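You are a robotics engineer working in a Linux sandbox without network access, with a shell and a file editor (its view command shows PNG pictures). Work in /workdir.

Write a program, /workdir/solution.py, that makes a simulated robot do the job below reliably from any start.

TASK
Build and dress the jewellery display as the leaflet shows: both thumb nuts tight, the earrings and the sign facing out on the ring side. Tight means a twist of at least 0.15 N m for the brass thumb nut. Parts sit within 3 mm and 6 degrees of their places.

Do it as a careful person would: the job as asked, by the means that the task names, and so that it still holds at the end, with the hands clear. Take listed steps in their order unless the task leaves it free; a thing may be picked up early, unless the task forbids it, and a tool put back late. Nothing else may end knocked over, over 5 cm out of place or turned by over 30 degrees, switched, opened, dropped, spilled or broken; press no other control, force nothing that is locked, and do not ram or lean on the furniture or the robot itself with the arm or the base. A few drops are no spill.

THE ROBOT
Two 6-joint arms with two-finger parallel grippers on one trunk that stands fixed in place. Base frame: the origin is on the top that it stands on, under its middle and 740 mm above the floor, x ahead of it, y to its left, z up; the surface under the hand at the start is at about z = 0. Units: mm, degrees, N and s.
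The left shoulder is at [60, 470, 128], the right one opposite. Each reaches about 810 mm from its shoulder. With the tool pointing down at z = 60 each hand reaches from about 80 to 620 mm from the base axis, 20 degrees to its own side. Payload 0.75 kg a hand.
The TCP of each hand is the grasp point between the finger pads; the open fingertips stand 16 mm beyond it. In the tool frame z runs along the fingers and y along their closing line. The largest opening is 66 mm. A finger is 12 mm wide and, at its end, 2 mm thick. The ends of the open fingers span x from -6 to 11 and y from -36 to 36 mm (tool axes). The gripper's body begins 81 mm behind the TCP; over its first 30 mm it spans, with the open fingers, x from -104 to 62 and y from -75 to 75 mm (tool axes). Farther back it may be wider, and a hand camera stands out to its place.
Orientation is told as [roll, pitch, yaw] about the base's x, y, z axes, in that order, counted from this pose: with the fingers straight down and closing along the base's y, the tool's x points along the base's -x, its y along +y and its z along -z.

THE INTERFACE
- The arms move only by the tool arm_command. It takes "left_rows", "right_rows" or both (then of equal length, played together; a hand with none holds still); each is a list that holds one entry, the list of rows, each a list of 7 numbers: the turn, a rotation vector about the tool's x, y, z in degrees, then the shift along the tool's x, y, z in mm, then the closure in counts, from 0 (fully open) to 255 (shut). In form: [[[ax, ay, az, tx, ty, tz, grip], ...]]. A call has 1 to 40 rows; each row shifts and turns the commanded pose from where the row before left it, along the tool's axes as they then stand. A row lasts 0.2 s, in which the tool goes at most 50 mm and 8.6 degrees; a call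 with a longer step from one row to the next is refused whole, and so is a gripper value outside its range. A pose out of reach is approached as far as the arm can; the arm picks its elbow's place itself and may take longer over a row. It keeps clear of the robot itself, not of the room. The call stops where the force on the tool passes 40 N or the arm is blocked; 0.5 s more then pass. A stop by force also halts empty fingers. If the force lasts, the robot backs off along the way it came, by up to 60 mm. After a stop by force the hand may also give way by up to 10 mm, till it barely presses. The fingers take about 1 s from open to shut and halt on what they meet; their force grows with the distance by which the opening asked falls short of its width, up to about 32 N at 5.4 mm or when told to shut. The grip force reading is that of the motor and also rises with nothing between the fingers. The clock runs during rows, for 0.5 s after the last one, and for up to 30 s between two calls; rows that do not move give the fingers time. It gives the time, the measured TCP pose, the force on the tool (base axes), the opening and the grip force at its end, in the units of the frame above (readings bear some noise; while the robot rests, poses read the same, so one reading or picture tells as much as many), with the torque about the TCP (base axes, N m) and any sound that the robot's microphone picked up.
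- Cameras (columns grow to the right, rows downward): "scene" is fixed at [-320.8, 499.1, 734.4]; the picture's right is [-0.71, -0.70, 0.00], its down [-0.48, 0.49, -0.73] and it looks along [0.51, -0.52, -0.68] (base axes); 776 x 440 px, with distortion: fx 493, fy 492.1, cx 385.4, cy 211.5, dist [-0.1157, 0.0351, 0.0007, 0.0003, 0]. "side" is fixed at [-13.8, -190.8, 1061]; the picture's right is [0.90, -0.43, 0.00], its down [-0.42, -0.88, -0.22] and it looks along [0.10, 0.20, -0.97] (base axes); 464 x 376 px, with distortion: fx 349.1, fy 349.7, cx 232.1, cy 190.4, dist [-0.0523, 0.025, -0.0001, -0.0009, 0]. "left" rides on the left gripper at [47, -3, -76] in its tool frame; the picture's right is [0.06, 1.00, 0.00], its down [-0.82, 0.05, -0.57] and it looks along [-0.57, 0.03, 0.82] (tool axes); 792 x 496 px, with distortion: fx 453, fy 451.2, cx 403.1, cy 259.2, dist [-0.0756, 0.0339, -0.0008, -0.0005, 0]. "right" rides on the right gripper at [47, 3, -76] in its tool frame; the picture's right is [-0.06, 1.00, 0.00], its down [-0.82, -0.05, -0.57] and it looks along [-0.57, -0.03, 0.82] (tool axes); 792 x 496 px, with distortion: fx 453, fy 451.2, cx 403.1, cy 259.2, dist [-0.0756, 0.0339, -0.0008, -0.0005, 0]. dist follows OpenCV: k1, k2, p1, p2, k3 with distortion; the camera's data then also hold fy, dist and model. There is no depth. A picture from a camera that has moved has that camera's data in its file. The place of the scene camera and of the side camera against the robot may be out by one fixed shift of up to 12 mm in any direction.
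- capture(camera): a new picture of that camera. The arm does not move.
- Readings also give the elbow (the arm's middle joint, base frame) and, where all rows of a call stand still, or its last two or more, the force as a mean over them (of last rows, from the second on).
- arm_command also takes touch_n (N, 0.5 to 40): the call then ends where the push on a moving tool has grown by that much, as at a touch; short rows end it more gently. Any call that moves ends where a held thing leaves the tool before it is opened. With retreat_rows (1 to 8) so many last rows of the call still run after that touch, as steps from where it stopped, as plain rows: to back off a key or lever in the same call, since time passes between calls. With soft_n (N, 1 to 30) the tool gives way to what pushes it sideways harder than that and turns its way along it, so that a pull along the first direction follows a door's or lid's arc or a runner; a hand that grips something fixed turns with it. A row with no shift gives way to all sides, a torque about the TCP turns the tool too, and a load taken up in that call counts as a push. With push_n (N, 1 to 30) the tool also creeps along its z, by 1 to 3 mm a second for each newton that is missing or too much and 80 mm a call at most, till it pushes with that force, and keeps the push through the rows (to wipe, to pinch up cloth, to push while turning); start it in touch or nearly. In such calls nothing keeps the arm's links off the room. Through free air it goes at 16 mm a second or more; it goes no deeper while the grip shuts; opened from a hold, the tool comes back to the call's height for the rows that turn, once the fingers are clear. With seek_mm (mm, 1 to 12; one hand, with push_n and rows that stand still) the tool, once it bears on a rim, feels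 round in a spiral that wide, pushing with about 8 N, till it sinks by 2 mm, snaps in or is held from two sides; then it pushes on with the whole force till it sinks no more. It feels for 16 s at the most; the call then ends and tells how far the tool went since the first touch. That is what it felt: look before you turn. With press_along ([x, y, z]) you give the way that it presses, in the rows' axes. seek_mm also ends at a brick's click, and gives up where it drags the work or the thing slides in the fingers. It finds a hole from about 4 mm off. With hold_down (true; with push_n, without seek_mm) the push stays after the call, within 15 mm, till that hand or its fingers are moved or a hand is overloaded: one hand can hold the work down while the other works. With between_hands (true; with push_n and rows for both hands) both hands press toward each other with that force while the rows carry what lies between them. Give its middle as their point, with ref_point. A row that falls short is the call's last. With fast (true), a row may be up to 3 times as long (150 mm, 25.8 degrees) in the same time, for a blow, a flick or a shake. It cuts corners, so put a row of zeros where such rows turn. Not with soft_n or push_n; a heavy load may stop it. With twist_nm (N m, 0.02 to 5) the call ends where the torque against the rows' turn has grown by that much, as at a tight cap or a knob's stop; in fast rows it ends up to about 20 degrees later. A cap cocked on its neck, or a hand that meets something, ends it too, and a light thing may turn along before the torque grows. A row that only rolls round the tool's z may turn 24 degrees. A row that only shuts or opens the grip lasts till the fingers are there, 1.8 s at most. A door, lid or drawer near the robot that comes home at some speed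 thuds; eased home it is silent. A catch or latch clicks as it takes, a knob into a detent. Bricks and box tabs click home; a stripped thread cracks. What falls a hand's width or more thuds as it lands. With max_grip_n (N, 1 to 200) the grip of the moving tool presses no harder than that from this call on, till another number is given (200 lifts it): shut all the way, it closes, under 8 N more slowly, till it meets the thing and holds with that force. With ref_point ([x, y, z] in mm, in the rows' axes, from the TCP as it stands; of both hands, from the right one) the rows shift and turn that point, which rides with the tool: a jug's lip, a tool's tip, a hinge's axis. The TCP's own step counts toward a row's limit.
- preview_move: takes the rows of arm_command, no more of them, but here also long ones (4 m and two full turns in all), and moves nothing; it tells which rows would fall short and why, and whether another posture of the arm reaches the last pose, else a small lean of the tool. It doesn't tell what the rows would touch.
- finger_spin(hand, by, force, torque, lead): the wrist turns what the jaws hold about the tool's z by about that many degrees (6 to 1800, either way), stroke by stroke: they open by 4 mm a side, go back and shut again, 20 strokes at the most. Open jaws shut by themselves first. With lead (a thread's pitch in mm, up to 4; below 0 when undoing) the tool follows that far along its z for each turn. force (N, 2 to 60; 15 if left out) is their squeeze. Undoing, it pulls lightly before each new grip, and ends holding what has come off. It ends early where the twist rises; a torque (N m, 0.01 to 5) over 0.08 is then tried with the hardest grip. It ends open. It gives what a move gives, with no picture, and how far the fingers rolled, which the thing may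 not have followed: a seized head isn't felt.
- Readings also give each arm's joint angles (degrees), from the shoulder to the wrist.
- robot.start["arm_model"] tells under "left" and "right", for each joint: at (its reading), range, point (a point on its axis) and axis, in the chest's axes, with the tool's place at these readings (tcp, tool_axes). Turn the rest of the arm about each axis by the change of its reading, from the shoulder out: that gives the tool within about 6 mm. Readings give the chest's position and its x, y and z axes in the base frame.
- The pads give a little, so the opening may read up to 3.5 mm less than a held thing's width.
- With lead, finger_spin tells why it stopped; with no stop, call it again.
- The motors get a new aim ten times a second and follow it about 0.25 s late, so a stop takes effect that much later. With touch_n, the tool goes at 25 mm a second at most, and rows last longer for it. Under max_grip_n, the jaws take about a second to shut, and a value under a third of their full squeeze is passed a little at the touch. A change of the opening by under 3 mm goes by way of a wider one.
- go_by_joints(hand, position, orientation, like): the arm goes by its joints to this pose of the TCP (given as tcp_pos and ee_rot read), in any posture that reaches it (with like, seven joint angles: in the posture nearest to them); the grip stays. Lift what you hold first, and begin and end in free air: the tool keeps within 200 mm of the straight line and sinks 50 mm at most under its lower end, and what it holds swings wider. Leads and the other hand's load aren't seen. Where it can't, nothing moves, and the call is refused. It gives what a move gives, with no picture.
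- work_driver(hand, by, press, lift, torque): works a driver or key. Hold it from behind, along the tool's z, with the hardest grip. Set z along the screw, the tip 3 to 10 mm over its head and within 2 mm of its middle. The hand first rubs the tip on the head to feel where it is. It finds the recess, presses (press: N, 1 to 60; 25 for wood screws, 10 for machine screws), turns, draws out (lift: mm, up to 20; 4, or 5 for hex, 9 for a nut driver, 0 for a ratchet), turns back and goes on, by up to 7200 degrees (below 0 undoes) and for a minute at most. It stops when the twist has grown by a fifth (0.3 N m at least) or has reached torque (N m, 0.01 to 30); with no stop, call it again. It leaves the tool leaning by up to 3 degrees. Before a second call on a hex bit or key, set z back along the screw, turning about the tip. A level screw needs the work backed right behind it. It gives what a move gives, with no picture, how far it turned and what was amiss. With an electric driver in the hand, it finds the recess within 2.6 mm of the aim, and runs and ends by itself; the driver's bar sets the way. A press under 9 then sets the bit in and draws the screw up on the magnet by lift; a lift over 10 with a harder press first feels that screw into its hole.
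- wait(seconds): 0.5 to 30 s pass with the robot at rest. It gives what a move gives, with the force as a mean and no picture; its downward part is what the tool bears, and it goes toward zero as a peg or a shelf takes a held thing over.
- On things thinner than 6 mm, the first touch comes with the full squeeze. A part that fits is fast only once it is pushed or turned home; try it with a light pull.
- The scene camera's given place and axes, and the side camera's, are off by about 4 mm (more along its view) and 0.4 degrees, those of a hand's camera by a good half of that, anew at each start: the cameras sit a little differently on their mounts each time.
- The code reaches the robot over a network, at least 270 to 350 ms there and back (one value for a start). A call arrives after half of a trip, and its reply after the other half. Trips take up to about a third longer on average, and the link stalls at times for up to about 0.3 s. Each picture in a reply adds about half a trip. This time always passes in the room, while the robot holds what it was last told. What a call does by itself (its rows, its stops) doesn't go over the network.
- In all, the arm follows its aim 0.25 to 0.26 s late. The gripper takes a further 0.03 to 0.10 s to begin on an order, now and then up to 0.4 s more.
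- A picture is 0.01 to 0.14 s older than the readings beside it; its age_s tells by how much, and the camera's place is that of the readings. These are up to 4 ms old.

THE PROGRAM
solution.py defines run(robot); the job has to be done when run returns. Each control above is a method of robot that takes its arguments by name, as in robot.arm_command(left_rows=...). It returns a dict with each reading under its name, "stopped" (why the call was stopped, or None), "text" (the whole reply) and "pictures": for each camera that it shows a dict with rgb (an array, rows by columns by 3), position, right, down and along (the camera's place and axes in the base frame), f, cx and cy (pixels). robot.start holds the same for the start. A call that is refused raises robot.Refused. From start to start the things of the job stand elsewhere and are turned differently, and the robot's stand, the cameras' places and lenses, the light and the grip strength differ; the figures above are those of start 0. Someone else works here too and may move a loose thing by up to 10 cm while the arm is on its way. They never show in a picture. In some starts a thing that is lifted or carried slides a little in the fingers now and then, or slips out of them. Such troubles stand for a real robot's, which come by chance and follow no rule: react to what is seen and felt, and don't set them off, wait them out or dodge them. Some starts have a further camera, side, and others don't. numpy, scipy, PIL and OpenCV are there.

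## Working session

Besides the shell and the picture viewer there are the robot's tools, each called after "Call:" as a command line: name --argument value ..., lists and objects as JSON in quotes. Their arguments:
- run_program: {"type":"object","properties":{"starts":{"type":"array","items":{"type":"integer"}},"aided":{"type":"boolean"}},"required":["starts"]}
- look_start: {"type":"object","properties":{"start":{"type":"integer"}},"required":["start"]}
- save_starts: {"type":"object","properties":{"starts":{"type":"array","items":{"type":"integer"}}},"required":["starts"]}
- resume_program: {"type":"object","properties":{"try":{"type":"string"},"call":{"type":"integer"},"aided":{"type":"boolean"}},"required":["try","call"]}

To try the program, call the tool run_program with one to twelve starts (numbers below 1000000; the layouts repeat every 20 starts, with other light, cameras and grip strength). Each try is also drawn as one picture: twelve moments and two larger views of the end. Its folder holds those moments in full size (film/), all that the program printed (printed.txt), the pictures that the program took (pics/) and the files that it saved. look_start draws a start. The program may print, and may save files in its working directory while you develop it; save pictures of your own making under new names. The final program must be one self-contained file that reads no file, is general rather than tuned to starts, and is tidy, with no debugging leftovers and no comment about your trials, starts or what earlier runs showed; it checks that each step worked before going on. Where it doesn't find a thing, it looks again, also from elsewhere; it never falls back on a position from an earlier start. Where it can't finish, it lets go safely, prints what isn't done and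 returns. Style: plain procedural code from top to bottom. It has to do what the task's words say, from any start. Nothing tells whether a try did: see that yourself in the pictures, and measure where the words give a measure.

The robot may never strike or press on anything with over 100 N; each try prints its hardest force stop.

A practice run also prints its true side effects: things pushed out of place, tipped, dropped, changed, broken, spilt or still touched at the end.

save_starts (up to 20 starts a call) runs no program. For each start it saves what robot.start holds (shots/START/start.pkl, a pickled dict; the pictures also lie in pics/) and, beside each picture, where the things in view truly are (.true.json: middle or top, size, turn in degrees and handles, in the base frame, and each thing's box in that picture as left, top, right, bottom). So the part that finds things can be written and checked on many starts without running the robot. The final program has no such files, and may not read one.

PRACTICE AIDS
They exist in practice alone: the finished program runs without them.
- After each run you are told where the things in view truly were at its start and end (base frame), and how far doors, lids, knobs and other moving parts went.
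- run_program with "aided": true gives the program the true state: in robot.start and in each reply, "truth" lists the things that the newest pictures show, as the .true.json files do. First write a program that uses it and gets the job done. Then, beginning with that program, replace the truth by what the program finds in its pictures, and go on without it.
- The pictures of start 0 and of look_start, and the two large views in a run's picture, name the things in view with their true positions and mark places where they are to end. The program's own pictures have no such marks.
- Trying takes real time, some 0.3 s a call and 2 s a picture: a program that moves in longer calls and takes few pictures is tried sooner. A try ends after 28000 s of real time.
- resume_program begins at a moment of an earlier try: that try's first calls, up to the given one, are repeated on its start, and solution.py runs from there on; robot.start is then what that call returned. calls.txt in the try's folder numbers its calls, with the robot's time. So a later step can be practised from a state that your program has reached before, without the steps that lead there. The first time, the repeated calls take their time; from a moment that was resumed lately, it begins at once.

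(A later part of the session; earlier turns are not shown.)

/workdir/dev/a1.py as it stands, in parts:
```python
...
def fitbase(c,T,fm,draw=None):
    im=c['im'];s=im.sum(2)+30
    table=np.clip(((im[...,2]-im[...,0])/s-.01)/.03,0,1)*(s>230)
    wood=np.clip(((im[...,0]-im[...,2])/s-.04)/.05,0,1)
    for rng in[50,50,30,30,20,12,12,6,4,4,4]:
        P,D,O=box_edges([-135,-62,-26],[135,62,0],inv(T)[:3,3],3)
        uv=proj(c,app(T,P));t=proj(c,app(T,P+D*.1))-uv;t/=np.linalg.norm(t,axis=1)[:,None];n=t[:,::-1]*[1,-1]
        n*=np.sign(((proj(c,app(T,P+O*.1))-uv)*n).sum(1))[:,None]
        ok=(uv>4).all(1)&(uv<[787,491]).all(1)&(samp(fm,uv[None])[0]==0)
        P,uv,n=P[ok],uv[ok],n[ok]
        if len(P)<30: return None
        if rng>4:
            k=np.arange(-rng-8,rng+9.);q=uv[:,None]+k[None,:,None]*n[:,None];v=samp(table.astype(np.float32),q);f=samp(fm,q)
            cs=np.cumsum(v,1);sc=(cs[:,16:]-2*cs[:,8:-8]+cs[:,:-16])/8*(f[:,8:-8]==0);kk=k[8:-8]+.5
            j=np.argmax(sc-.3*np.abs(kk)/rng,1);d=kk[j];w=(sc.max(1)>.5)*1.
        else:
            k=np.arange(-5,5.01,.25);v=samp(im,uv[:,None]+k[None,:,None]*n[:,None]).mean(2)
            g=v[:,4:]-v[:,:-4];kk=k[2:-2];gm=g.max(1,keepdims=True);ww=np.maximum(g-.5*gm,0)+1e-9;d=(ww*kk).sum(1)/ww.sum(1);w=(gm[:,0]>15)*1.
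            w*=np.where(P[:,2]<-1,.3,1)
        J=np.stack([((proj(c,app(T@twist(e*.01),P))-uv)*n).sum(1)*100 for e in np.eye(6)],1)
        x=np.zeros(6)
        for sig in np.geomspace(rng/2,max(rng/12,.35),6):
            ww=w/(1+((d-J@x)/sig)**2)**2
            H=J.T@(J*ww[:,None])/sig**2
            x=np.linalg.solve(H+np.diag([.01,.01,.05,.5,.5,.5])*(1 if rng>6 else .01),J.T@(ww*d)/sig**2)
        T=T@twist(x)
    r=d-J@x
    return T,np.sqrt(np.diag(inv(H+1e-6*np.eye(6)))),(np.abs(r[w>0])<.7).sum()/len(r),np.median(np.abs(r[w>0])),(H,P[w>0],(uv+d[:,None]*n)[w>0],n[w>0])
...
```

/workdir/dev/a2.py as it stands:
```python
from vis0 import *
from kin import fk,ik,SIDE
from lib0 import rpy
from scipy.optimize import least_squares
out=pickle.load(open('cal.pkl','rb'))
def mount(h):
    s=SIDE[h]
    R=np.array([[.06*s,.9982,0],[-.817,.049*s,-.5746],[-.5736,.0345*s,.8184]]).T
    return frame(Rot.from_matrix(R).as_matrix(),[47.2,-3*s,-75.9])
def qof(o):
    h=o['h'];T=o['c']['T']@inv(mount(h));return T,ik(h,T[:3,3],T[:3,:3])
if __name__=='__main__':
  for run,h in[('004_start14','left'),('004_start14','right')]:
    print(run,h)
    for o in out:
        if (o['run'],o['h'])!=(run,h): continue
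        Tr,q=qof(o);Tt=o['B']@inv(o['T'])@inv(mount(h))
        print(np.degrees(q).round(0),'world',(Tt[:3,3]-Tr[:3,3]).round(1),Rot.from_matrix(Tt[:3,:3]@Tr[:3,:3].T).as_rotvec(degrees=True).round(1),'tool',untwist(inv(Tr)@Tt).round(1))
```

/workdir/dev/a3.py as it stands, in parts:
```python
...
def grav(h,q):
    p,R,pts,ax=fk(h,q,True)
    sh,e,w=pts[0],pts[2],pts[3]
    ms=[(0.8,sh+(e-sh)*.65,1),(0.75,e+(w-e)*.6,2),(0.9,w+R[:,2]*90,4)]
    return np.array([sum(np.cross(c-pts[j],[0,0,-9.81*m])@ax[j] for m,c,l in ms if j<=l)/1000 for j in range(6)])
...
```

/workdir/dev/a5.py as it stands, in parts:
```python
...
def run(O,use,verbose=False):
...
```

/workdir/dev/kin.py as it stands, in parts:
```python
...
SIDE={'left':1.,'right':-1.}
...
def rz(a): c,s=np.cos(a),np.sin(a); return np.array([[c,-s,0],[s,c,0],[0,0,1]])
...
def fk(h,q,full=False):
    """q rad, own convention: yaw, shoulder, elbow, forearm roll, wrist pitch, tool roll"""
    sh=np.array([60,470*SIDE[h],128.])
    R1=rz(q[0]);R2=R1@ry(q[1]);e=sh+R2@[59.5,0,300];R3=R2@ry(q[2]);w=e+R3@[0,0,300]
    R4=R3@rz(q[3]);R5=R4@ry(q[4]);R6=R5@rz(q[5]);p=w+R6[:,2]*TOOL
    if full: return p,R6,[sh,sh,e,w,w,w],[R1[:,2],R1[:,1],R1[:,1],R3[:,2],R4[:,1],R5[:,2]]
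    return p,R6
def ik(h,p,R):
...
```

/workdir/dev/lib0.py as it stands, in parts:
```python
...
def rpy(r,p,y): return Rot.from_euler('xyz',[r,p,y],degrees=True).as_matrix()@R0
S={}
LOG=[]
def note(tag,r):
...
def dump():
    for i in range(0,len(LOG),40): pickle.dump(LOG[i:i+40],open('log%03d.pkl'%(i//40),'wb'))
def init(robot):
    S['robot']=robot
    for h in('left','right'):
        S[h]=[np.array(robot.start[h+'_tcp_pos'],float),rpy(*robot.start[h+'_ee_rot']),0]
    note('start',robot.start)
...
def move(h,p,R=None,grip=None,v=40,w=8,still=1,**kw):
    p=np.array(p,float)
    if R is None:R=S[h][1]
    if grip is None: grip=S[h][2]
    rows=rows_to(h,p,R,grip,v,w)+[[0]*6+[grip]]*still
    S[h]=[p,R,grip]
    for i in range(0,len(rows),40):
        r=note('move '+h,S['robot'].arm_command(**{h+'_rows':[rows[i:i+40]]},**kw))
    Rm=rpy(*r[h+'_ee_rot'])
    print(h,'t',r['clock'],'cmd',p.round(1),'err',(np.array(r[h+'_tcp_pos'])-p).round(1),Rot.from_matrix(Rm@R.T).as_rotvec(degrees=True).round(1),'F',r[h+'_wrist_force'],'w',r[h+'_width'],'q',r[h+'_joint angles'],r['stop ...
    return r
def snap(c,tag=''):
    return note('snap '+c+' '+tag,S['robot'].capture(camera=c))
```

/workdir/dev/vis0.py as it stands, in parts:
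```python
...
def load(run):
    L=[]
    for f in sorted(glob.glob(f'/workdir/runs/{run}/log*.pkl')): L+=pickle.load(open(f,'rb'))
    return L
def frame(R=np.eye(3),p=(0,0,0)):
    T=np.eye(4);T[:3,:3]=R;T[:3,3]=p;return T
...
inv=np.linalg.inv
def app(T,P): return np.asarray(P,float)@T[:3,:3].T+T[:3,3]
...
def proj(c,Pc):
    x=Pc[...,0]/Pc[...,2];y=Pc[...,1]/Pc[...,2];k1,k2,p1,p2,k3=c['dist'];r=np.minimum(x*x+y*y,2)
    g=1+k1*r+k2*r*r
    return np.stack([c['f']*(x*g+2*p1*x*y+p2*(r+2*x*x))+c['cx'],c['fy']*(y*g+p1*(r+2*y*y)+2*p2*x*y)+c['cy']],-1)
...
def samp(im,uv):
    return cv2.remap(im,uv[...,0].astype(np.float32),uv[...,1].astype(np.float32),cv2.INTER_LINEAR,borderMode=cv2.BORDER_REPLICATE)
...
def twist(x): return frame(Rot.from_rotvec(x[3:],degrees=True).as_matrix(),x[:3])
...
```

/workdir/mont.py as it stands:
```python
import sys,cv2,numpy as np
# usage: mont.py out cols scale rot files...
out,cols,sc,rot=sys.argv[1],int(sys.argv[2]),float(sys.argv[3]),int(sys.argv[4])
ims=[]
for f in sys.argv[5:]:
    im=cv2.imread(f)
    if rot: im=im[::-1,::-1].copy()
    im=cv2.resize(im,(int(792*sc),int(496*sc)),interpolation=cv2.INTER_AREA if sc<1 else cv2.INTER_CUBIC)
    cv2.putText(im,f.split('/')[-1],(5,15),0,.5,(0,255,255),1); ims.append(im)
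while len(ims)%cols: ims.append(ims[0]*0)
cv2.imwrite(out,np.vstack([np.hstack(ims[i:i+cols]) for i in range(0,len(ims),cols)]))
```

```bash
cd /workdir/dev; cat > a6.py <<'E'
from a3 import *
for rn,h in[('004_start14','left'),('004_start14','right'),('004_start25','left'),('004_start0','left')]:
    L=[d for d in load(rn) if d['tag']=='move '+h]
    Q=np.array([ik(h,*d['cmd'][h]) for d in L]);M=np.array([ik(h,np.array(d[h+'_tcp_pos']),rpy(*d[h+'_ee_rot'])) for d in L])
    # last direction
    dirs=[]
    for a,b in zip(L[:-1],L[1:]):
        (p0,Ra),(p1,Rb)=a['cmd'][h],b['cmd'][h];rv=Rot.from_matrix(Ra.T@Rb).as_rotvec();t=.8
        dirs.append(np.degrees(ik(h,p1,Rb)-ik(h,p0+(p1-p0)*t,Ra@Rot.from_rotvec(rv*t).as_matrix())))
    dirs=np.array(dirs);E=np.degrees(M-Q)[1:];G=np.array([grav(h,q) for q in M[1:]])
    print(rn,h)
    for j in range(6):
        m=np.abs(dirs[:,j])>1
        A=np.c_[np.sign(dirs[m,j]),G[m,j],np.ones(m.sum())];x=np.linalg.lstsq(A,E[m,j],rcond=1e-6)[0]
        print('  j',j,'fric,grav,const',x,'res',(E[m,j]-A@x).std().round(2),m.sum())
E
python3 a6.py; sed -i 's/-62,-26\]/-62,-23]/' a1.py; python3 a1.py | tail -1
cat > a7.py <<'E'
from a5 import *
ims=[]
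for rn,h in[('004_start14','right'),('004_start25','left')]:
    O=[o for o in out if (o['run'],o['h'])==(rn,h)];x=run(O,'')
    B=O[0]['B']@twist(np.array([x[24],x[25],0,0,0,x[26]]))
    gx,gy=np.meshgrid(np.arange(-145,145,.2),-np.arange(-70,70,.2));P=np.stack([gx,gy,gx*0],-1)
    fm=cv2.dilate((np.max([o['c']['rgb'].max(2) for o in O],0)<95).astype(np.uint8),np.ones((9,9),np.uint8))
    acc=0;ws=0
    for o in O:
        q=qof(o)[1]+np.radians(x[:6]);p,R=fk(h,q);C=frame(R,p)@twist(x[18:24])@mount(h)
        Pc=app(inv(C)@B,P);uv=proj(o['c'],Pc);ok=(uv>0).all(2)&(uv<[791,495]).all(2)&(samp(fm,uv)==0)
        w=ok*(200/np.linalg.norm(Pc,axis=2))**6
        acc=acc+samp(o['c']['rgb'].astype(np.float32),uv)*w[...,None];ws=ws+w
    im=acc/(ws[...,None]+1e-9);ims.append(im)
np.save('basetop.npy',np.array(ims).astype(np.float32))
cv2.imwrite('../v/a.png',np.clip(np.vstack(ims)[:,:,::-1]*1.6,0,255))
E
python3 a7.py
```

```text
004_start14 left
  j 0 fric,grav,const [-0.12  0.   -0.  ] res 0.2 22
  j 1 fric,grav,const [-0.57  0.18 -1.1 ] res 0.16 18
  j 2 fric,grav,const [-0.39  2.54 -9.78] res 0.26 21
  j 3 fric,grav,const [-0.09 -1.16  0.14] res 0.14 22
  j 4 fric,grav,const [-0.1  -1.32 -0.14] res 0.27 22
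  j 5 fric,grav,const [-0.43  0.   -0.15] res 0.26 30
004_start14 right
  j 0 fric,grav,const [-0.11  0.    0.09] res 0.21 26
  j 1 fric,grav,const [-0.53  0.2  -0.98] res 0.26 28
  j 2 fric,grav,const [ -0.24   3.79 -15.62] res 0.42 26
  j 3 fric,grav,const [-0.12 -0.71 -0.26] res 0.24 24
  j 4 fric,grav,const [-0.06 -1.78  0.57] res 0.36 27
  j 5 fric,grav,const [-0.33  0.   -0.08] res 0.21 30
004_start25 left
  j 0 fric,grav,const [-0.23  0.   -0.11] res 0.18 22
  j 1 fric,grav,const [-0.75  0.3  -1.37] res 0.21 20
  j 2 fric,grav,const [-0.3   2.07 -9.08] res 0.51 27
  j 3 fric,grav,const [-0.11 -1.02  0.39] res 0.2 23
  j 4 fric,grav,const [-0.11 -0.8   0.29] res 0.32 25
  j 5 fric,grav,const [-0.42  0.   -0.33] res 0.2 29
004_start0 left
  j 0 fric,grav,const [-0.23  0.   -0.06] res 0.14 22
  j 1 fric,grav,const [-0.6   0.39 -1.71] res 0.38 18
  j 2 fric,grav,const [ -0.38   7.78 -31.69] res 0.69 26
  j 3 fric,grav,const [-0.08 -0.72  0.36] res 0.15 24
  j 4 fric,grav,const [-0.14 -4.17  0.38] res 0.53 23
  j 5 fric,grav,const [-0.33  0.   -0.39] res 0.2 29
Counter({('004_start14', 'right'): 28, ('004_start25', 'left'): 28, ('004_start0', 'left'): 27, ('004_start25', 'right'): 26, ('004_start14', 'left'): 25, ('004_start0', 'right'): 7})
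 med px 0.161 off [-1.49 -0.27  0.27  2.    2.11  0.34] mount [-0.61  0.62  0.95 -0.05 -0.    0.  ] B [ 1.5  -0.73 -0.43] dims [ 0.    0.    0.08 -0.2   0.  ]
 med px 0.157 off [ 0.56  0.13  0.19 -0.24  1.06 -0.07] mount [ 0.54  0.2   0.49 -0.24  0.04 -0.  ] B [-1.75 -1.74  0.42] dims [ 0.    0.   -0.01 -0.18  0.  ][ WARN:0@8.065] global loadsave.cpp:1063 imwrite_ Unsupported depth image for selected encoder is fallbacked to CV_8U.
```

View /workdir/v/a.png

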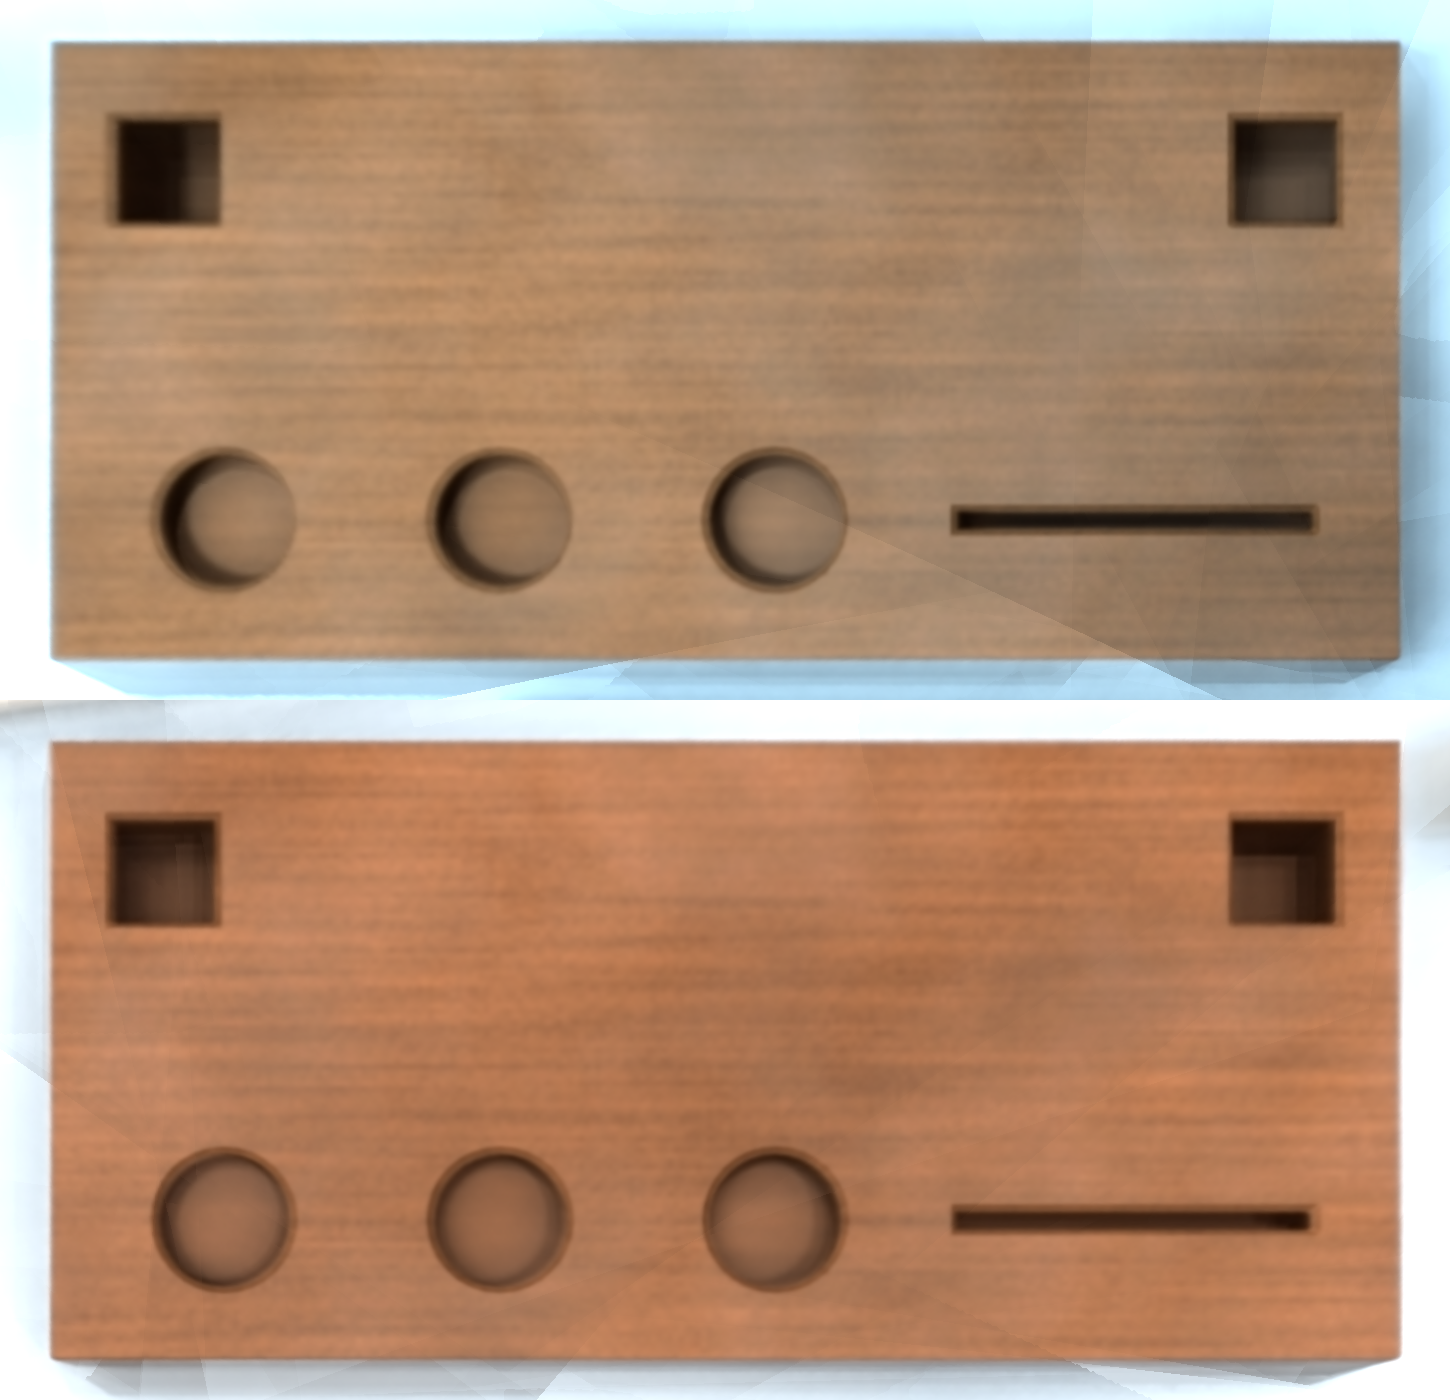

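```bash
cd /workdir; sed -i "s/^    print(h,'t',r\['clock'\]/    if r['stopped'] or 'out of reach' in r['text']: print(h,'t',r['clock']/" dev/lib0.py
cat > dev/e3.py <<'E'
def jm(h,q,**kw):
    p,R=fk(h,q); return move(h,p,R,**kw)
def view(h,c,yaw,tilt,back,z):
    R=rpy(0,-tilt,yaw);d=np.array([np.cos(np.radians(yaw)),np.sin(np.radians(yaw)),0])
    p=np.array([c[0],c[1],z])-d*back
    move(h,[*S[h][0][:2],max(170,S[h][0][2])]);move(h,[*p[:2],170],R);move(h,p,R,v=25,still=4);snap(h)
def run(robot):
    init(robot)
    try:
        move('right',[330,-300,230],rpy(0,0,20))
        h='left'
        move(h,[330,60,150],rpy(0,0,-50),still=5)
        q0=ik(h,S[h][0],S[h][1])
        LOG[-1]['tag']='A'
        for k in range(5): note('w',robot.wait(seconds=1+k))
        for a in list(np.arange(.2,1.7,.2))+list(np.arange(1.4,-1.7,-.2))+list(np.arange(-1.4,1.01,.2)):
            jm(h,q0+np.radians(a)*np.array([1,1,-1,1,1,1]),still=0)
        for k in range(4): note('w',robot.wait(seconds=1+k))
        jm(h,q0+np.radians(-2)*np.array([1,1,-1,1,1,1]),still=0)
        for k in range(4): note('w',robot.wait(seconds=.5+k))
        LOG[-1]['tag']='B'
        snap(h)
        for yaw,p in((-100,[330,60,200]),(0,[330,40,180]),(-50,[290,20,150])): move(h,p,rpy(0,8,yaw),still=4);snap(h)
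        view(h,[452,305],-10,25,25,40)
        view(h,[452,305],-10,0,0,45)
        view(h,[331,302],-20,25,10,25)
        view(h,[331,302],-20,0,0,25)
        view(h,[340,192],-22,25,10,105)
        view(h,[340,192],-22,0,0,90)
        view(h,[195,80],-90,0,0,50)
        view(h,[195,0],-90,0,0,50)
        view(h,[195,10],0,0,0,130)
        view(h,[95,-6],-90,25,15,45)
        move(h,[95,20,200]);move(h,[300,300,220],rpy(0,0,-30))
        h='right'
        for yaw,p in((100,[330,-40,200]),(0,[330,-40,180]),(50,[290,0,150])): move(h,p,rpy(0,8,yaw),still=4);snap(h)
        view(h,[241,-291],0,0,0,75)
        view(h,[241,-291],0,20,-20,95)
        view(h,[241,-376],0,0,-10,65)
        view(h,[241,-330],0,-15,-30,140)
        view(h,[241,-291],90,0,-20,110)
    finally: dump()
E
cat dev/lib0.py dev/kin.py dev/e3.py > solution.py
```

```text
(no output)
```

Call:
run_program --starts '[0]' --aided true

```text
start 0: the program ran to its end; ended at 226 s after 128 calls; force stops 0; side effects: none; picture: runs/005_start0/film.png
truly, at the start (base frame, mm): display base middle [301.0, 7.0, 13.0], turned -87.0 degrees; square post middle [340.0, 192.0, 60.0], turned -112.0 degrees; square post middle [401.0, -83.0, 60.0], turned -86.0 degrees; slotted shelf middle [195.0, 10.0, 8.0], turned -90.0 degrees; ring cone middle [67.0, 201.0, 27.0], turned 112.0 degrees; jade ring middle [331.0, 302.0, 5.0], turned 113.0 degrees; ring cone middle [452.0, 305.0, 27.0], turned -19.0 degrees; amber ring middle [110.0, 149.0, 5.0], turned -56.0 degrees; ring cone middle [277.0, 214.0, 27.0], turned -17.0 degrees; amethyst ring middle [126.0, 332.0, 5.0], turned 100.0 degrees; turquoise earring card middle [172.0, -377.0, 41.0], turned -89.0 degrees; carnelian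 earring card middle [241.0, -291.0, 41.0], turned -89.0 degrees; lapis earring card middle [171.0, -292.0, 41.0], turned -89.0 degrees; small sign middle [241.0, -376.0, 31.0], turned -89.0 degrees; brass thumb nut middle [95.0, -6.0, 8.0], turned 79.0 degrees; brass thumb nut middle [17.0, -293.0, 8.0], turned -147.0 degrees
truly, at the end (base frame, mm): display base middle [301.0, 7.0, 13.0], turned -87.0 degrees; square post middle [340.0, 192.0, 60.0], turned -112.0 degrees; square post middle [401.0, -83.0, 60.0], turned -86.0 degrees; slotted shelf middle [195.0, 10.0, 8.0], turned -90.0 degrees; ring cone middle [67.0, 201.0, 27.0], turned 112.0 degrees; jade ring middle [331.0, 302.0, 5.0], turned 113.0 degrees; ring cone middle [452.0, 305.0, 27.0], turned -19.0 degrees; amber ring middle [110.0, 149.0, 5.0], turned -56.0 degrees; ring cone middle [277.0, 214.0, 27.0], turned -17.0 degrees; amethyst ring middle [126.0, 332.0, 5.0], turned 100.0 degrees; turquoise earring card middle [172.0, -377.0, 41.0], turned -89.0 degrees; carnelian earring card middle [241.0, -291.0, 41.0], turned -89.0 degrees; lapis earring card middle [171.0, -292.0, 41.0], turned -89.0 degrees; small sign middle [241.0, -377.0, 31.0], turned -89.0 degrees; brass thumb nut middle [95.0, -6.0, 8.0], turned 79.0 degrees; brass thumb nut middle [17.0, -293.0, 8.0], turned -147.0 degrees
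right t 203.7 cmd [ 261. -291.  170.] err [-2.7 -2.3 -1.5] [ 0.1  4.5 -1.5] F [-2.6, -3.4, -3.2] w 66.3 q [50.9, -23.1, 0.0, 125.9, -13.1, 68.2, 56.3] stopped in row 4 (right hand): the arm was blocked (upper arm on something outside); the commanded pose is now the measured one []
```

```bash
cd /workdir/dev; cat > a8.py <<'E'
from a3 import *
L=load('005_start0');h='left'
a=[i for i,d in enumerate(L) if d['tag']=='A'][0];b=[i for i,d in enumerate(L) if d['tag']=='B'][0]
q0=ik(h,*L[a]['cmd'][h])
for d in L[a:b+1]:
    c=np.degrees(ik(h,*d['cmd'][h])-q0);m=np.degrees(ik(h,np.array(d[h+'_tcp_pos']),rpy(*d[h+'_ee_rot']))-q0)
    print(d['clock'],c[0].round(1),(m-c),d[h+'_wrist_force'])
E
python3 a8.py
```

```text
5.1 0.0 [-0.02 -0.43  0.46  0.38  0.12 -0.54] [-4.8, 6.3, -1.3]
7.0 0.0 [-0.02 -0.38  0.36  0.38  0.17 -0.54] [-3.5, 5.9, -2.3]
9.8 0.0 [ 0.02 -0.34  0.28  0.29  0.2  -0.4 ] [-2.9, 5.2, -1.0]
13.7 0.0 [ 0.02 -0.36  0.29  0.3   0.11 -0.4 ] [-2.9, 4.0, -0.5]
18.6 0.0 [ 0.01 -0.31  0.2   0.3   0.14 -0.4 ] [-2.4, 4.2, 0.2]
24.4 0.0 [ 0.01 -0.26  0.14  0.3   0.16 -0.41] [-2.1, 2.9, 0.1]
25.5 0.2 [-0.17 -0.37  0.26  0.16  0.26 -0.39] [-7.0, 10.5, -3.4]
26.6 0.4 [-0.22 -0.35  0.35  0.04  0.15 -0.14] [-6.7, 11.3, -2.2]
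27.7 0.6 [-0.24 -0.36  0.31  0.04  0.02 -0.27] [-6.2, 7.2, -1.0]
28.9 0.8 [-0.26 -0.35  0.4   0.01  0.04 -0.29] [-7.2, 10.4, -2.0]
29.9 1.0 [-0.22 -0.29  0.2   0.18  0.32 -0.36] [-7.8, 10.0, -2.7]
31.0 1.2 [-0.2  -0.26  0.17  0.07  0.23 -0.34] [-4.0, 5.3, -0.8]
32.0 1.4 [-0.28 -0.28  0.3   0.05  0.14 -0.52] [-7.1, 10.0, -4.1]
33.2 1.6 [-0.24 -0.43  0.43 -0.14 -0.05 -0.58] [-3.9, 4.0, -0.4]
34.2 1.4 [-0.02 -0.21  0.21  0.06  0.15 -0.36] [-4.2, 5.1, -0.7]
35.3 1.2 [ 0.17  0.03 -0.05  0.25  0.47 -0.07] [-5.7, 10.7, -2.3]
36.4 1.0 [ 0.23  0.26 -0.33  0.42  0.02 -0.02] [3.4, -3.1, 1.6]
37.4 0.8 [ 0.09  0.47 -0.53  0.61  0.21 -0.16] [3.7, -2.4, -0.1]
38.5 0.6 [ 0.23  0.69 -0.6   0.3   0.31 -0.01] [5.5, -7.5, 2.1]
39.6 0.4 [ 0.19  0.88 -0.78  0.5   0.5   0.15] [4.3, -5.3, 1.3]
40.7 0.2 [-0.01  1.03 -0.62  0.72  0.21  0.05] [6.8, -8.7, 1.1]
41.8 0.0 [ 0.16  1.24 -0.82  0.42  0.33  0.24] [7.5, -9.5, 0.0]
42.8 -0.2 [ 0.07  1.36 -0.88  0.62  0.48  0.25] [8.0, -10.6, 1.3]
43.9 -0.4 [ 0.13  0.89 -0.18  0.57 -0.08 -0.08] [9.2, -11.7, 1.2]
44.9 -0.6 [ 0.05  1.13 -0.5   0.76  0.29 -0.16] [6.0, -7.1, -1.2]
46.0 -0.8 [ 0.24  1.3  -0.66  0.45  0.52  0.06] [5.9, -6.0, 0.5]
47.1 -1.0 [ 0.16  1.14 -0.41  0.42  0.09  0.11] [8.6, -11.5, 1.4]
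48.3 -1.2 [ 0.14  1.29 -0.68  0.62  0.41  0.08] [8.5, -11.4, 1.1]
49.4 -1.4 [ 0.2   1.17 -0.52  0.59  0.03  0.17] [7.7, -12.1, 1.6]
50.5 -1.6 [ 0.05  1.16 -0.45  0.71  0.05  0.12] [6.0, -10.1, 1.0]
51.6 -1.4 [-0.17  0.93 -0.24  0.51 -0.13 -0.1 ] [7.0, -12.1, 1.9]
52.7 -1.2 [-0.37  0.62  0.12  0.35  0.04 -0.31] [-1.3, -0.7, -2.4]
53.9 -1.0 [-0.21  0.41  0.3   0.25 -0.11 -0.25] [-1.3, 2.5, -3.3]
55.0 -0.8 [-0.26  0.21  0.44  0.24 -0.23 -0.32] [-2.0, 1.7, -1.8]
56.1 -0.6 [-0.46  0.02  0.27  0.33  0.07 -0.54] [-6.3, 7.5, -3.5]
57.2 -0.4 [-0.39 -0.2   0.19  0.34  0.09 -0.58] [-6.2, 9.7, -3.4]
58.2 -0.2 [-0.32 -0.38  0.34  0.15 -0.18 -0.62] [-3.4, 3.5, -0.3]
59.3 0.0 [-0.28 -0.38  0.44  0.   -0.07 -0.68] [-6.9, 10.3, -2.5]
60.5 0.2 [-0.3  -0.03  0.04  0.05  0.22 -0.31] [-6.3, 9.1, -2.8]
61.6 0.4 [-0.34 -0.22  0.14  0.17 -0.06 -0.37] [-3.7, 4.3, -0.8]
62.7 0.6 [-0.35 -0.19  0.26  0.14 -0.08 -0.49] [-7.7, 10.1, -3.1]
63.8 0.8 [-0.35 -0.14  0.09  0.1   0.26 -0.48] [-7.7, 10.1, -3.5]
64.8 1.0 [-0.36 -0.29  0.24  0.11 -0.03 -0.61] [-5.6, 7.0, -1.7]
66.6 1.0 [-0.31 -0.24  0.18  0.12 -0.12 -0.56] [-4.0, 4.5, 0.0]
69.5 1.0 [-0.28 -0.2   0.13  0.12 -0.11 -0.53] [-2.0, 3.0, -0.5]
73.3 1.0 [-0.25 -0.14  0.09  0.12 -0.13 -0.49] [-1.9, 3.4, 0.3]
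78.2 1.0 [-0.21 -0.12  0.1   0.12 -0.16 -0.46] [-2.2, 2.9, 0.8]
79.2 -2.0 [-0.23  0.83 -0.15  0.68  0.    0.09] [7.1, -12.0, 2.3]
80.6 -2.0 [-0.26  0.84 -0.11  0.67  0.05 -0.04] [8.1, -12.7, 2.1]
83.0 -2.0 [-0.26  0.79 -0.05  0.67  0.04 -0.04] [7.7, -10.8, 1.8]
86.3 -2.0 [-0.27  0.77 -0.1   0.67  0.11 -0.05] [4.6, -9.0, 0.4]
90.7 -2.0 [-0.28  0.63  0.06  0.68 -0.01 -0.06] [5.0, -7.1, 0.7]
```

```bash
cd /workdir/dev; cat > a8.py <<'E'
from a3 import *
L=load('005_start0');h='left'
a=[i for i,d in enumerate(L) if d['tag']=='A'][0];b=[i for i,d in enumerate(L) if d['tag']=='B'][0]
q0=ik(h,*L[a]['cmd'][h]);p0=L[a]['cmd'][h][0];W=rz(q0[0])
for d in L[a:b+1]:
    c=np.degrees(ik(h,*d['cmd'][h])-q0);m=np.array(d[h+'_joint angles'])[[0,1,3,4,5,6]]*[-1,1,1,-1,1,-1]
    print(d['clock'],c[0].round(1),(m-np.degrees(q0)).round(1),((d['cmd'][h][0]-p0)@W).round(1),((d[h+'_tcp_pos']-p0)@W).round(1))
E
python3 a8.py; cd ..;  p=runs/005_start0/pics; python3 mont.py v/a.png 2 1 1 $(ls $p/*_left.png | sed -n '6,11p')
```

```text
5.1 0.0 [ 0.  -0.4  0.4  0.3  0.2 -0.5] [0. 0. 0.] [-2.3  1.2  1.3]
7.0 0.0 [ 0.  -0.4  0.4  0.3  0.2 -0.5] [0. 0. 0.] [-2.1  1.2  1.4]
9.8 0.0 [ 0.  -0.4  0.3  0.3  0.2 -0.5] [0. 0. 0.] [-1.9  1.1  1.5]
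13.7 0.0 [ 0.  -0.3  0.3  0.3  0.2 -0.4] [0. 0. 0.] [-1.6  1.2  1.6]
18.6 0.0 [ 0.  -0.3  0.2  0.3  0.2 -0.4] [0. 0. 0.] [-1.4  1.2  1.6]
24.4 0.0 [ 0.  -0.3  0.2  0.3  0.2 -0.4] [0. 0. 0.] [-1.2  1.1  1.5]
25.5 0.2 [ 0.  -0.1  0.   0.4  0.5 -0.2] [ 0.1  2.4 -0.7] [-1.9  1.5  1.2]
26.6 0.4 [ 0.1  0.1 -0.1  0.4  0.6  0.2] [ 0.2  4.8 -1.3] [-1.7  3.  -0.2]
27.7 0.6 [ 0.3  0.2 -0.2  0.7  0.6  0.4] [ 0.3  7.2 -2. ] [-1.   5.3 -0.5]
28.9 0.8 [ 0.5  0.5 -0.4  0.8  0.9  0.5] [ 0.4  9.6 -2.7] [-1.3  7.5 -1.7]
29.9 1.0 [ 0.7  0.7 -0.8  1.2  1.4  0.6] [ 0.5 12.1 -3.3] [-1.4 10.8 -1.8]
31.0 1.2 [ 1.   0.9 -0.9  1.3  1.4  0.9] [ 0.6 14.5 -4. ] [-0.9 13.  -2.6]
32.0 1.4 [ 1.1  1.2 -1.1  1.4  1.6  0.9] [ 0.6 16.9 -4.6] [-1.  14.7 -3.7]
33.2 1.6 [ 1.4  1.2 -1.2  1.4  1.6  1.1] [ 0.7 19.3 -5.3] [-0.8 16.7 -3.8]
34.2 1.4 [ 1.4  1.2 -1.3  1.4  1.6  1.1] [ 0.6 16.9 -4.6] [-0.7 16.9 -3.9]
35.3 1.2 [ 1.4  1.3 -1.3  1.4  1.7  1.1] [ 0.6 14.5 -4. ] [-0.9 16.8 -3.9]
36.4 1.0 [ 1.2  1.3 -1.3  1.4  1.   1. ] [ 0.5 12.1 -3.3] [ 1.7 15.5 -3.8]
37.4 0.8 [ 0.8  1.3 -1.3  1.4  1.   0.7] [ 0.4  9.6 -2.7] [ 1.8 12.6 -3.9]
38.5 0.6 [ 0.8  1.3 -1.2  0.9  0.9  0.6] [ 0.3  7.2 -2. ] [ 1.7 10.2 -4.8]
39.6 0.4 [ 0.6  1.3 -1.1  0.9  0.9  0.5] [ 0.2  4.8 -1.3] [ 1.7  8.2 -4.8]
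40.7 0.2 [ 0.2  1.3 -0.9  0.9  0.5  0.3] [ 0.1  2.4 -0.7] [ 2.1  4.8 -6.2]
41.8 0.0 [ 0.1  1.2 -0.8  0.5  0.3  0.2] [ 0. -0. -0.] [ 2.4  2.9 -6.4]
42.8 -0.2 [-0.2  1.1 -0.7  0.4  0.3  0.1] [-0.1 -2.4  0.7] [ 2.   0.3 -6.4]
43.9 -0.4 [-0.3  0.6  0.1  0.1 -0.4 -0.5] [-0.3 -4.8  1.3] [ 1.  -1.7 -5.3]
44.9 -0.6 [-0.6  0.6  0.1  0.1 -0.3 -0.7] [-0.5 -7.2  2. ] [ 0.9 -4.2 -5.1]
46.0 -0.8 [-0.6  0.5  0.1 -0.3 -0.3 -0.8] [-0.6 -9.6  2.7] [ 0.6 -6.  -5. ]
47.1 -1.0 [-0.8  0.2  0.4 -0.6 -0.8 -0.9] [ -0.8 -12.    3.4] [ 0.9 -9.2 -4.3]
48.3 -1.2 [-1.1  0.1  0.5 -0.6 -0.8 -1.1] [ -1.  -14.4   4. ] [  0.7 -11.1  -3.5]
49.4 -1.4 [-1.2 -0.2  0.9 -0.8 -1.4 -1.2] [ -1.3 -16.8   4.7] [  1.2 -13.1  -2.6]
50.5 -1.6 [-1.6 -0.5  1.2 -0.8 -1.6 -1.5] [ -1.5 -19.2   5.4] [  0.6 -16.4  -2.2]
51.6 -1.4 [-1.6 -0.5  1.3 -0.9 -1.6 -1.5] [ -1.3 -16.8   4.7] [  0.5 -16.6  -2. ]
52.7 -1.2 [-1.6 -0.5  1.3 -0.9 -1.1 -1.5] [ -1.  -14.4   4. ] [ -1.5 -16.4  -1.9]
53.9 -1.0 [-1.2 -0.6  1.2 -0.8 -1.  -1.2] [ -0.8 -12.    3.4] [ -1.5 -12.9  -1.7]
55.0 -0.8 [-1.1 -0.6  1.2 -0.5 -1.  -1.1] [-0.6 -9.6  2.7] [ -1.5 -11.   -1.4]
56.1 -0.6 [-1.1 -0.6  0.9 -0.3 -0.5 -1.1] [-0.5 -7.2  2. ] [ -1.8 -10.    0.4]
57.2 -0.4 [-0.8 -0.6  0.6 -0.1 -0.3 -1. ] [-0.3 -4.8  1.3] [-1.5 -6.9  2. ]
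58.2 -0.2 [-0.6 -0.6  0.5 -0.1 -0.3 -0.8] [-0.1 -2.4  0.7] [-1.  -4.6  2.1]
59.3 0.0 [-0.3 -0.3  0.4 -0.   0.  -0.7] [ 0. -0. -0.] [-1.6 -2.4  0.9]
60.5 0.2 [-0.1  0.2 -0.2  0.2  0.4  0. ] [ 0.1  2.4 -0.7] [-0.8  0.1 -0.6]
61.6 0.4 [ 0.   0.2 -0.2  0.6  0.3  0. ] [ 0.2  4.8 -1.3] [-0.2  2.5 -0.2]
62.7 0.6 [ 0.2  0.5 -0.4  0.8  0.6  0.2] [ 0.3  7.2 -2. ] [-0.4  4.7 -1.7]
63.8 0.8 [ 0.4  0.7 -0.8  0.9  1.2  0.3] [ 0.4  9.6 -2.7] [-0.8  7.  -1.9]
64.8 1.0 [ 0.6  0.8 -0.8  1.1  1.1  0.4] [ 0.5 12.1 -3.3] [-0.3  9.3 -2.1]
66.6 1.0 [ 0.7  0.8 -0.9  1.1  0.9  0.5] [ 0.5 12.1 -3.3] [ 0.2  9.8 -2.2]
69.5 1.0 [ 0.7  0.8 -0.9  1.1  0.9  0.5] [ 0.5 12.1 -3.3] [ 0.4 10.  -2.3]
73.3 1.0 [ 0.7  0.9 -0.9  1.1  0.9  0.5] [ 0.5 12.1 -3.3] [ 0.6 10.4 -2.6]
78.2 1.0 [ 0.8  0.9 -0.9  1.1  0.9  0.5] [ 0.5 12.1 -3.3] [ 0.7 10.7 -2.8]
79.2 -2.0 [-2.3 -1.1  1.7 -1.3 -1.9 -1.9] [ -2.  -24.    6.8] [ -1.1 -23.7   0.4]
80.6 -2.0 [-2.3 -1.1  1.8 -1.3 -1.9 -2. ] [ -2.  -24.    6.8] [ -1.4 -24.    0.1]
83.0 -2.0 [-2.3 -1.2  1.9 -1.3 -1.9 -2. ] [ -2.  -24.    6.8] [ -1.6 -23.9   0.2]
86.3 -2.0 [-2.3 -1.2  2.  -1.3 -1.9 -2. ] [ -2.  -24.    6.8] [ -1.7 -24.    0.6]
90.7 -2.0 [-2.3 -1.3  2.  -1.4 -1.9 -2.1] [ -2.  -24.    6.8] [ -2.  -24.1   1. ]
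```

View /workdir/v/a.png

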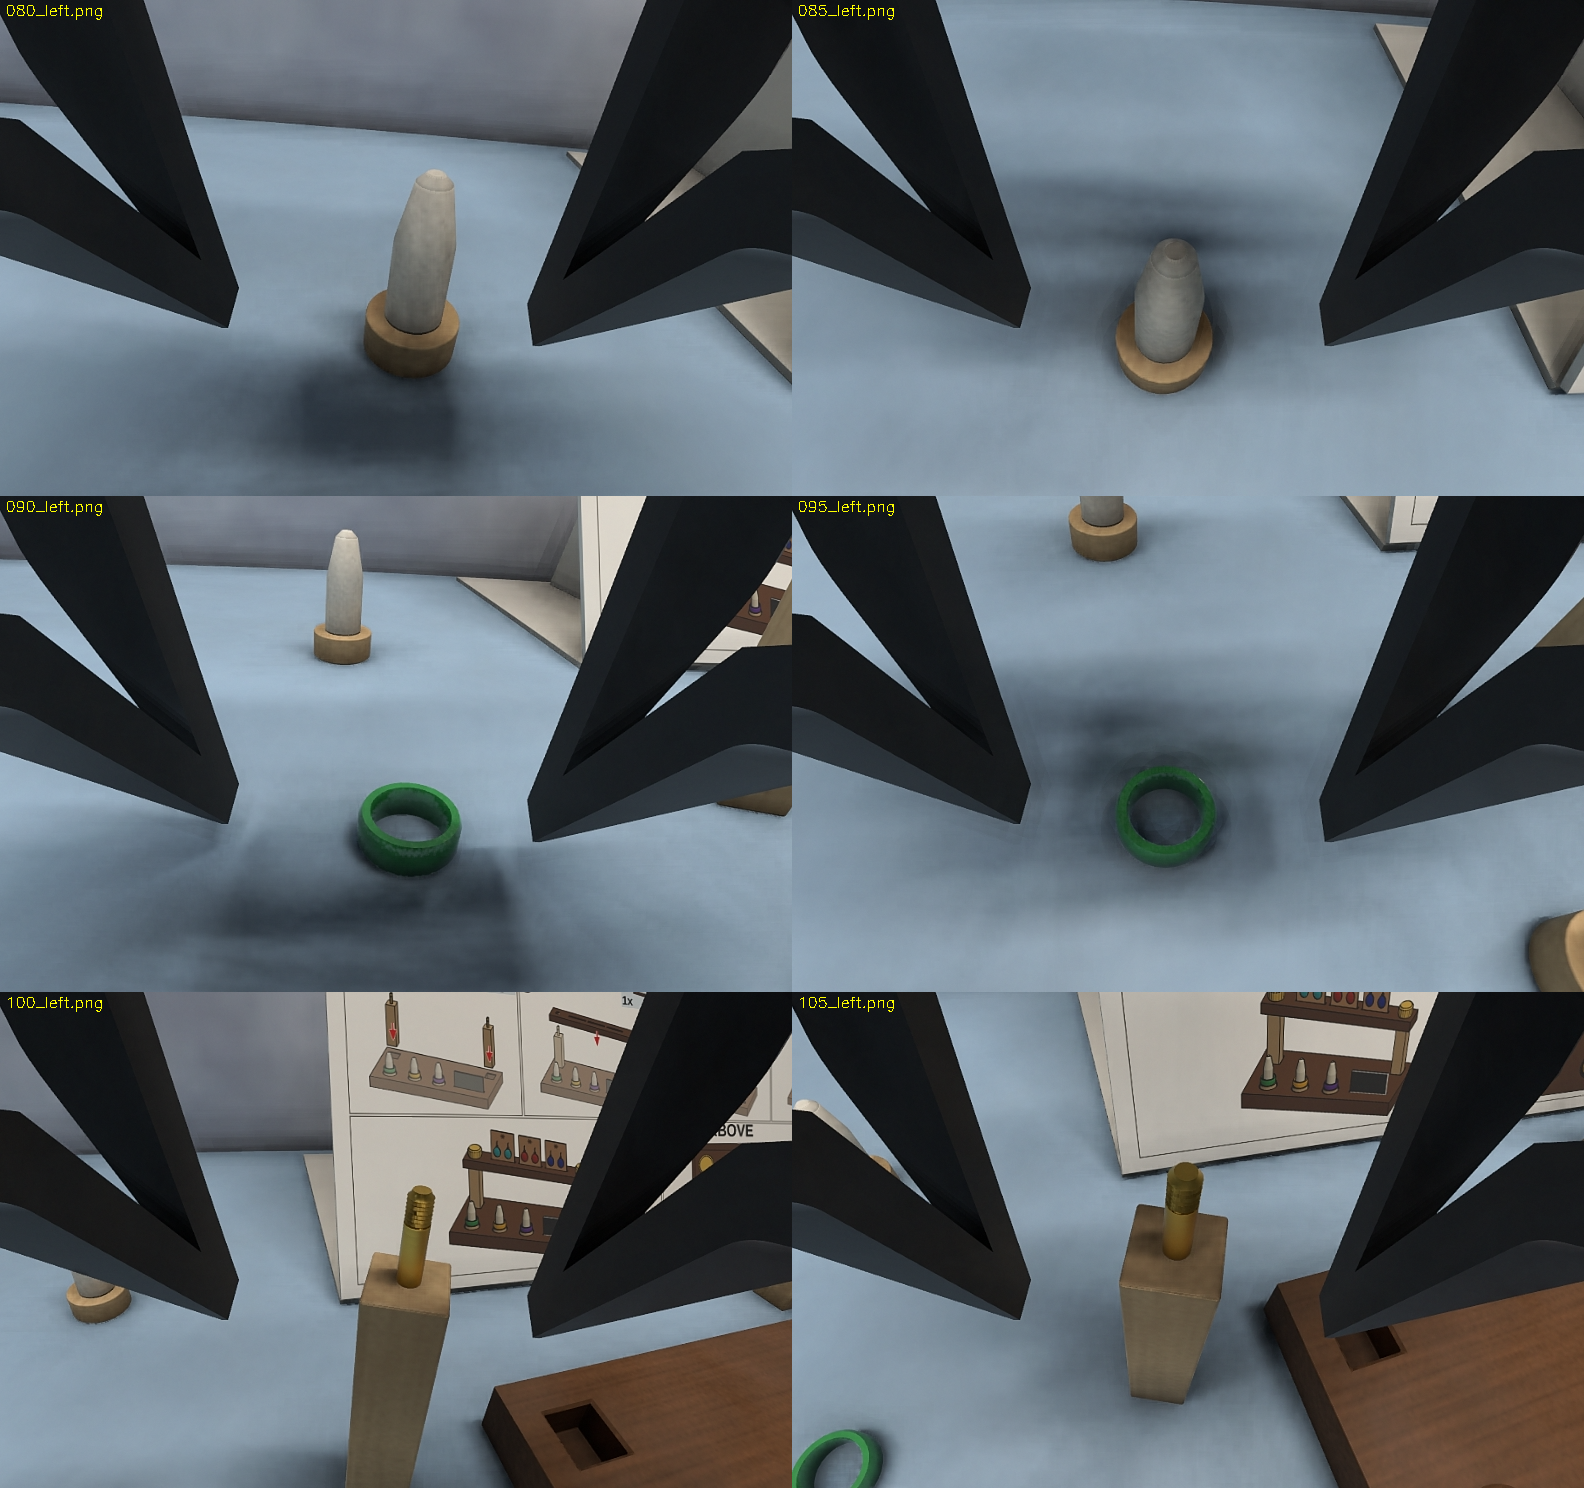

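```bash
cd /workdir;  p=runs/005_start0/pics; python3 mont.py v/a.png 2 1 1 $(ls $p/*_left.png | sed -n '13p;15p') $(ls $p/*_right.png | sed -n '5p;7p;8p;9p')
cat > dev/e4.py <<'E'
def jrows(h,qs,tag):
    p0,Ra,g=S[h];rows=[]
    for q in qs:
        p,R=fk(h,q);rows.append([*map(float,Rot.from_matrix(Ra.T@R).as_rotvec(degrees=True)),*map(float,Ra.T@(p-p0)),g]);p0,Ra=p,R
    S[h]=[p0,Ra,g]
    return rows
PAT={'none':[0],'d1':[2,-1.5,1.2,-.9,.6,-.3,0],'d2':[1.5,1.5,-1.2,-1.2,.9,.9,-.6,-.6,.3,.3,0],'step':[2.5,2.5,2.5,0],'ramp':[3,3,2.25,1.5,.75,0],
 'long':[(-1)**k*a for k,a in enumerate(np.linspace(2,0,16))],'big':[(-1)**k*a for k,a in enumerate(np.linspace(3.5,0,14))],'small':[(-1)**k*a for k,a in enumerate(np.linspace(1.3,0.3,11))]+[0]}
def run(robot):
    init(robot)
    rng=np.random.default_rng(0);D=np.radians([.3,-.8,-.6,.35,.3,.4])
    try:
        move('right',[380,-170,170],rpy(0,0,20))
        move('left',[330,110,170],rpy(0,0,-50),still=5)
        q0={h:ik(h,S[h][0],S[h][1]) for h in SIDE}
        for name,pat in PAT.items():
            for k in range(12):
                dq=np.radians(rng.uniform(-.3,.3,6))
                note(name,robot.arm_command(**{h+'_rows':[jrows(h,[q0[h]+dq+a*D for a in pat],name)] for h in SIDE}))
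    finally: dump()
E
cat dev/lib0.py dev/kin.py dev/e4.py > solution.py
```

```text
(no output)
```

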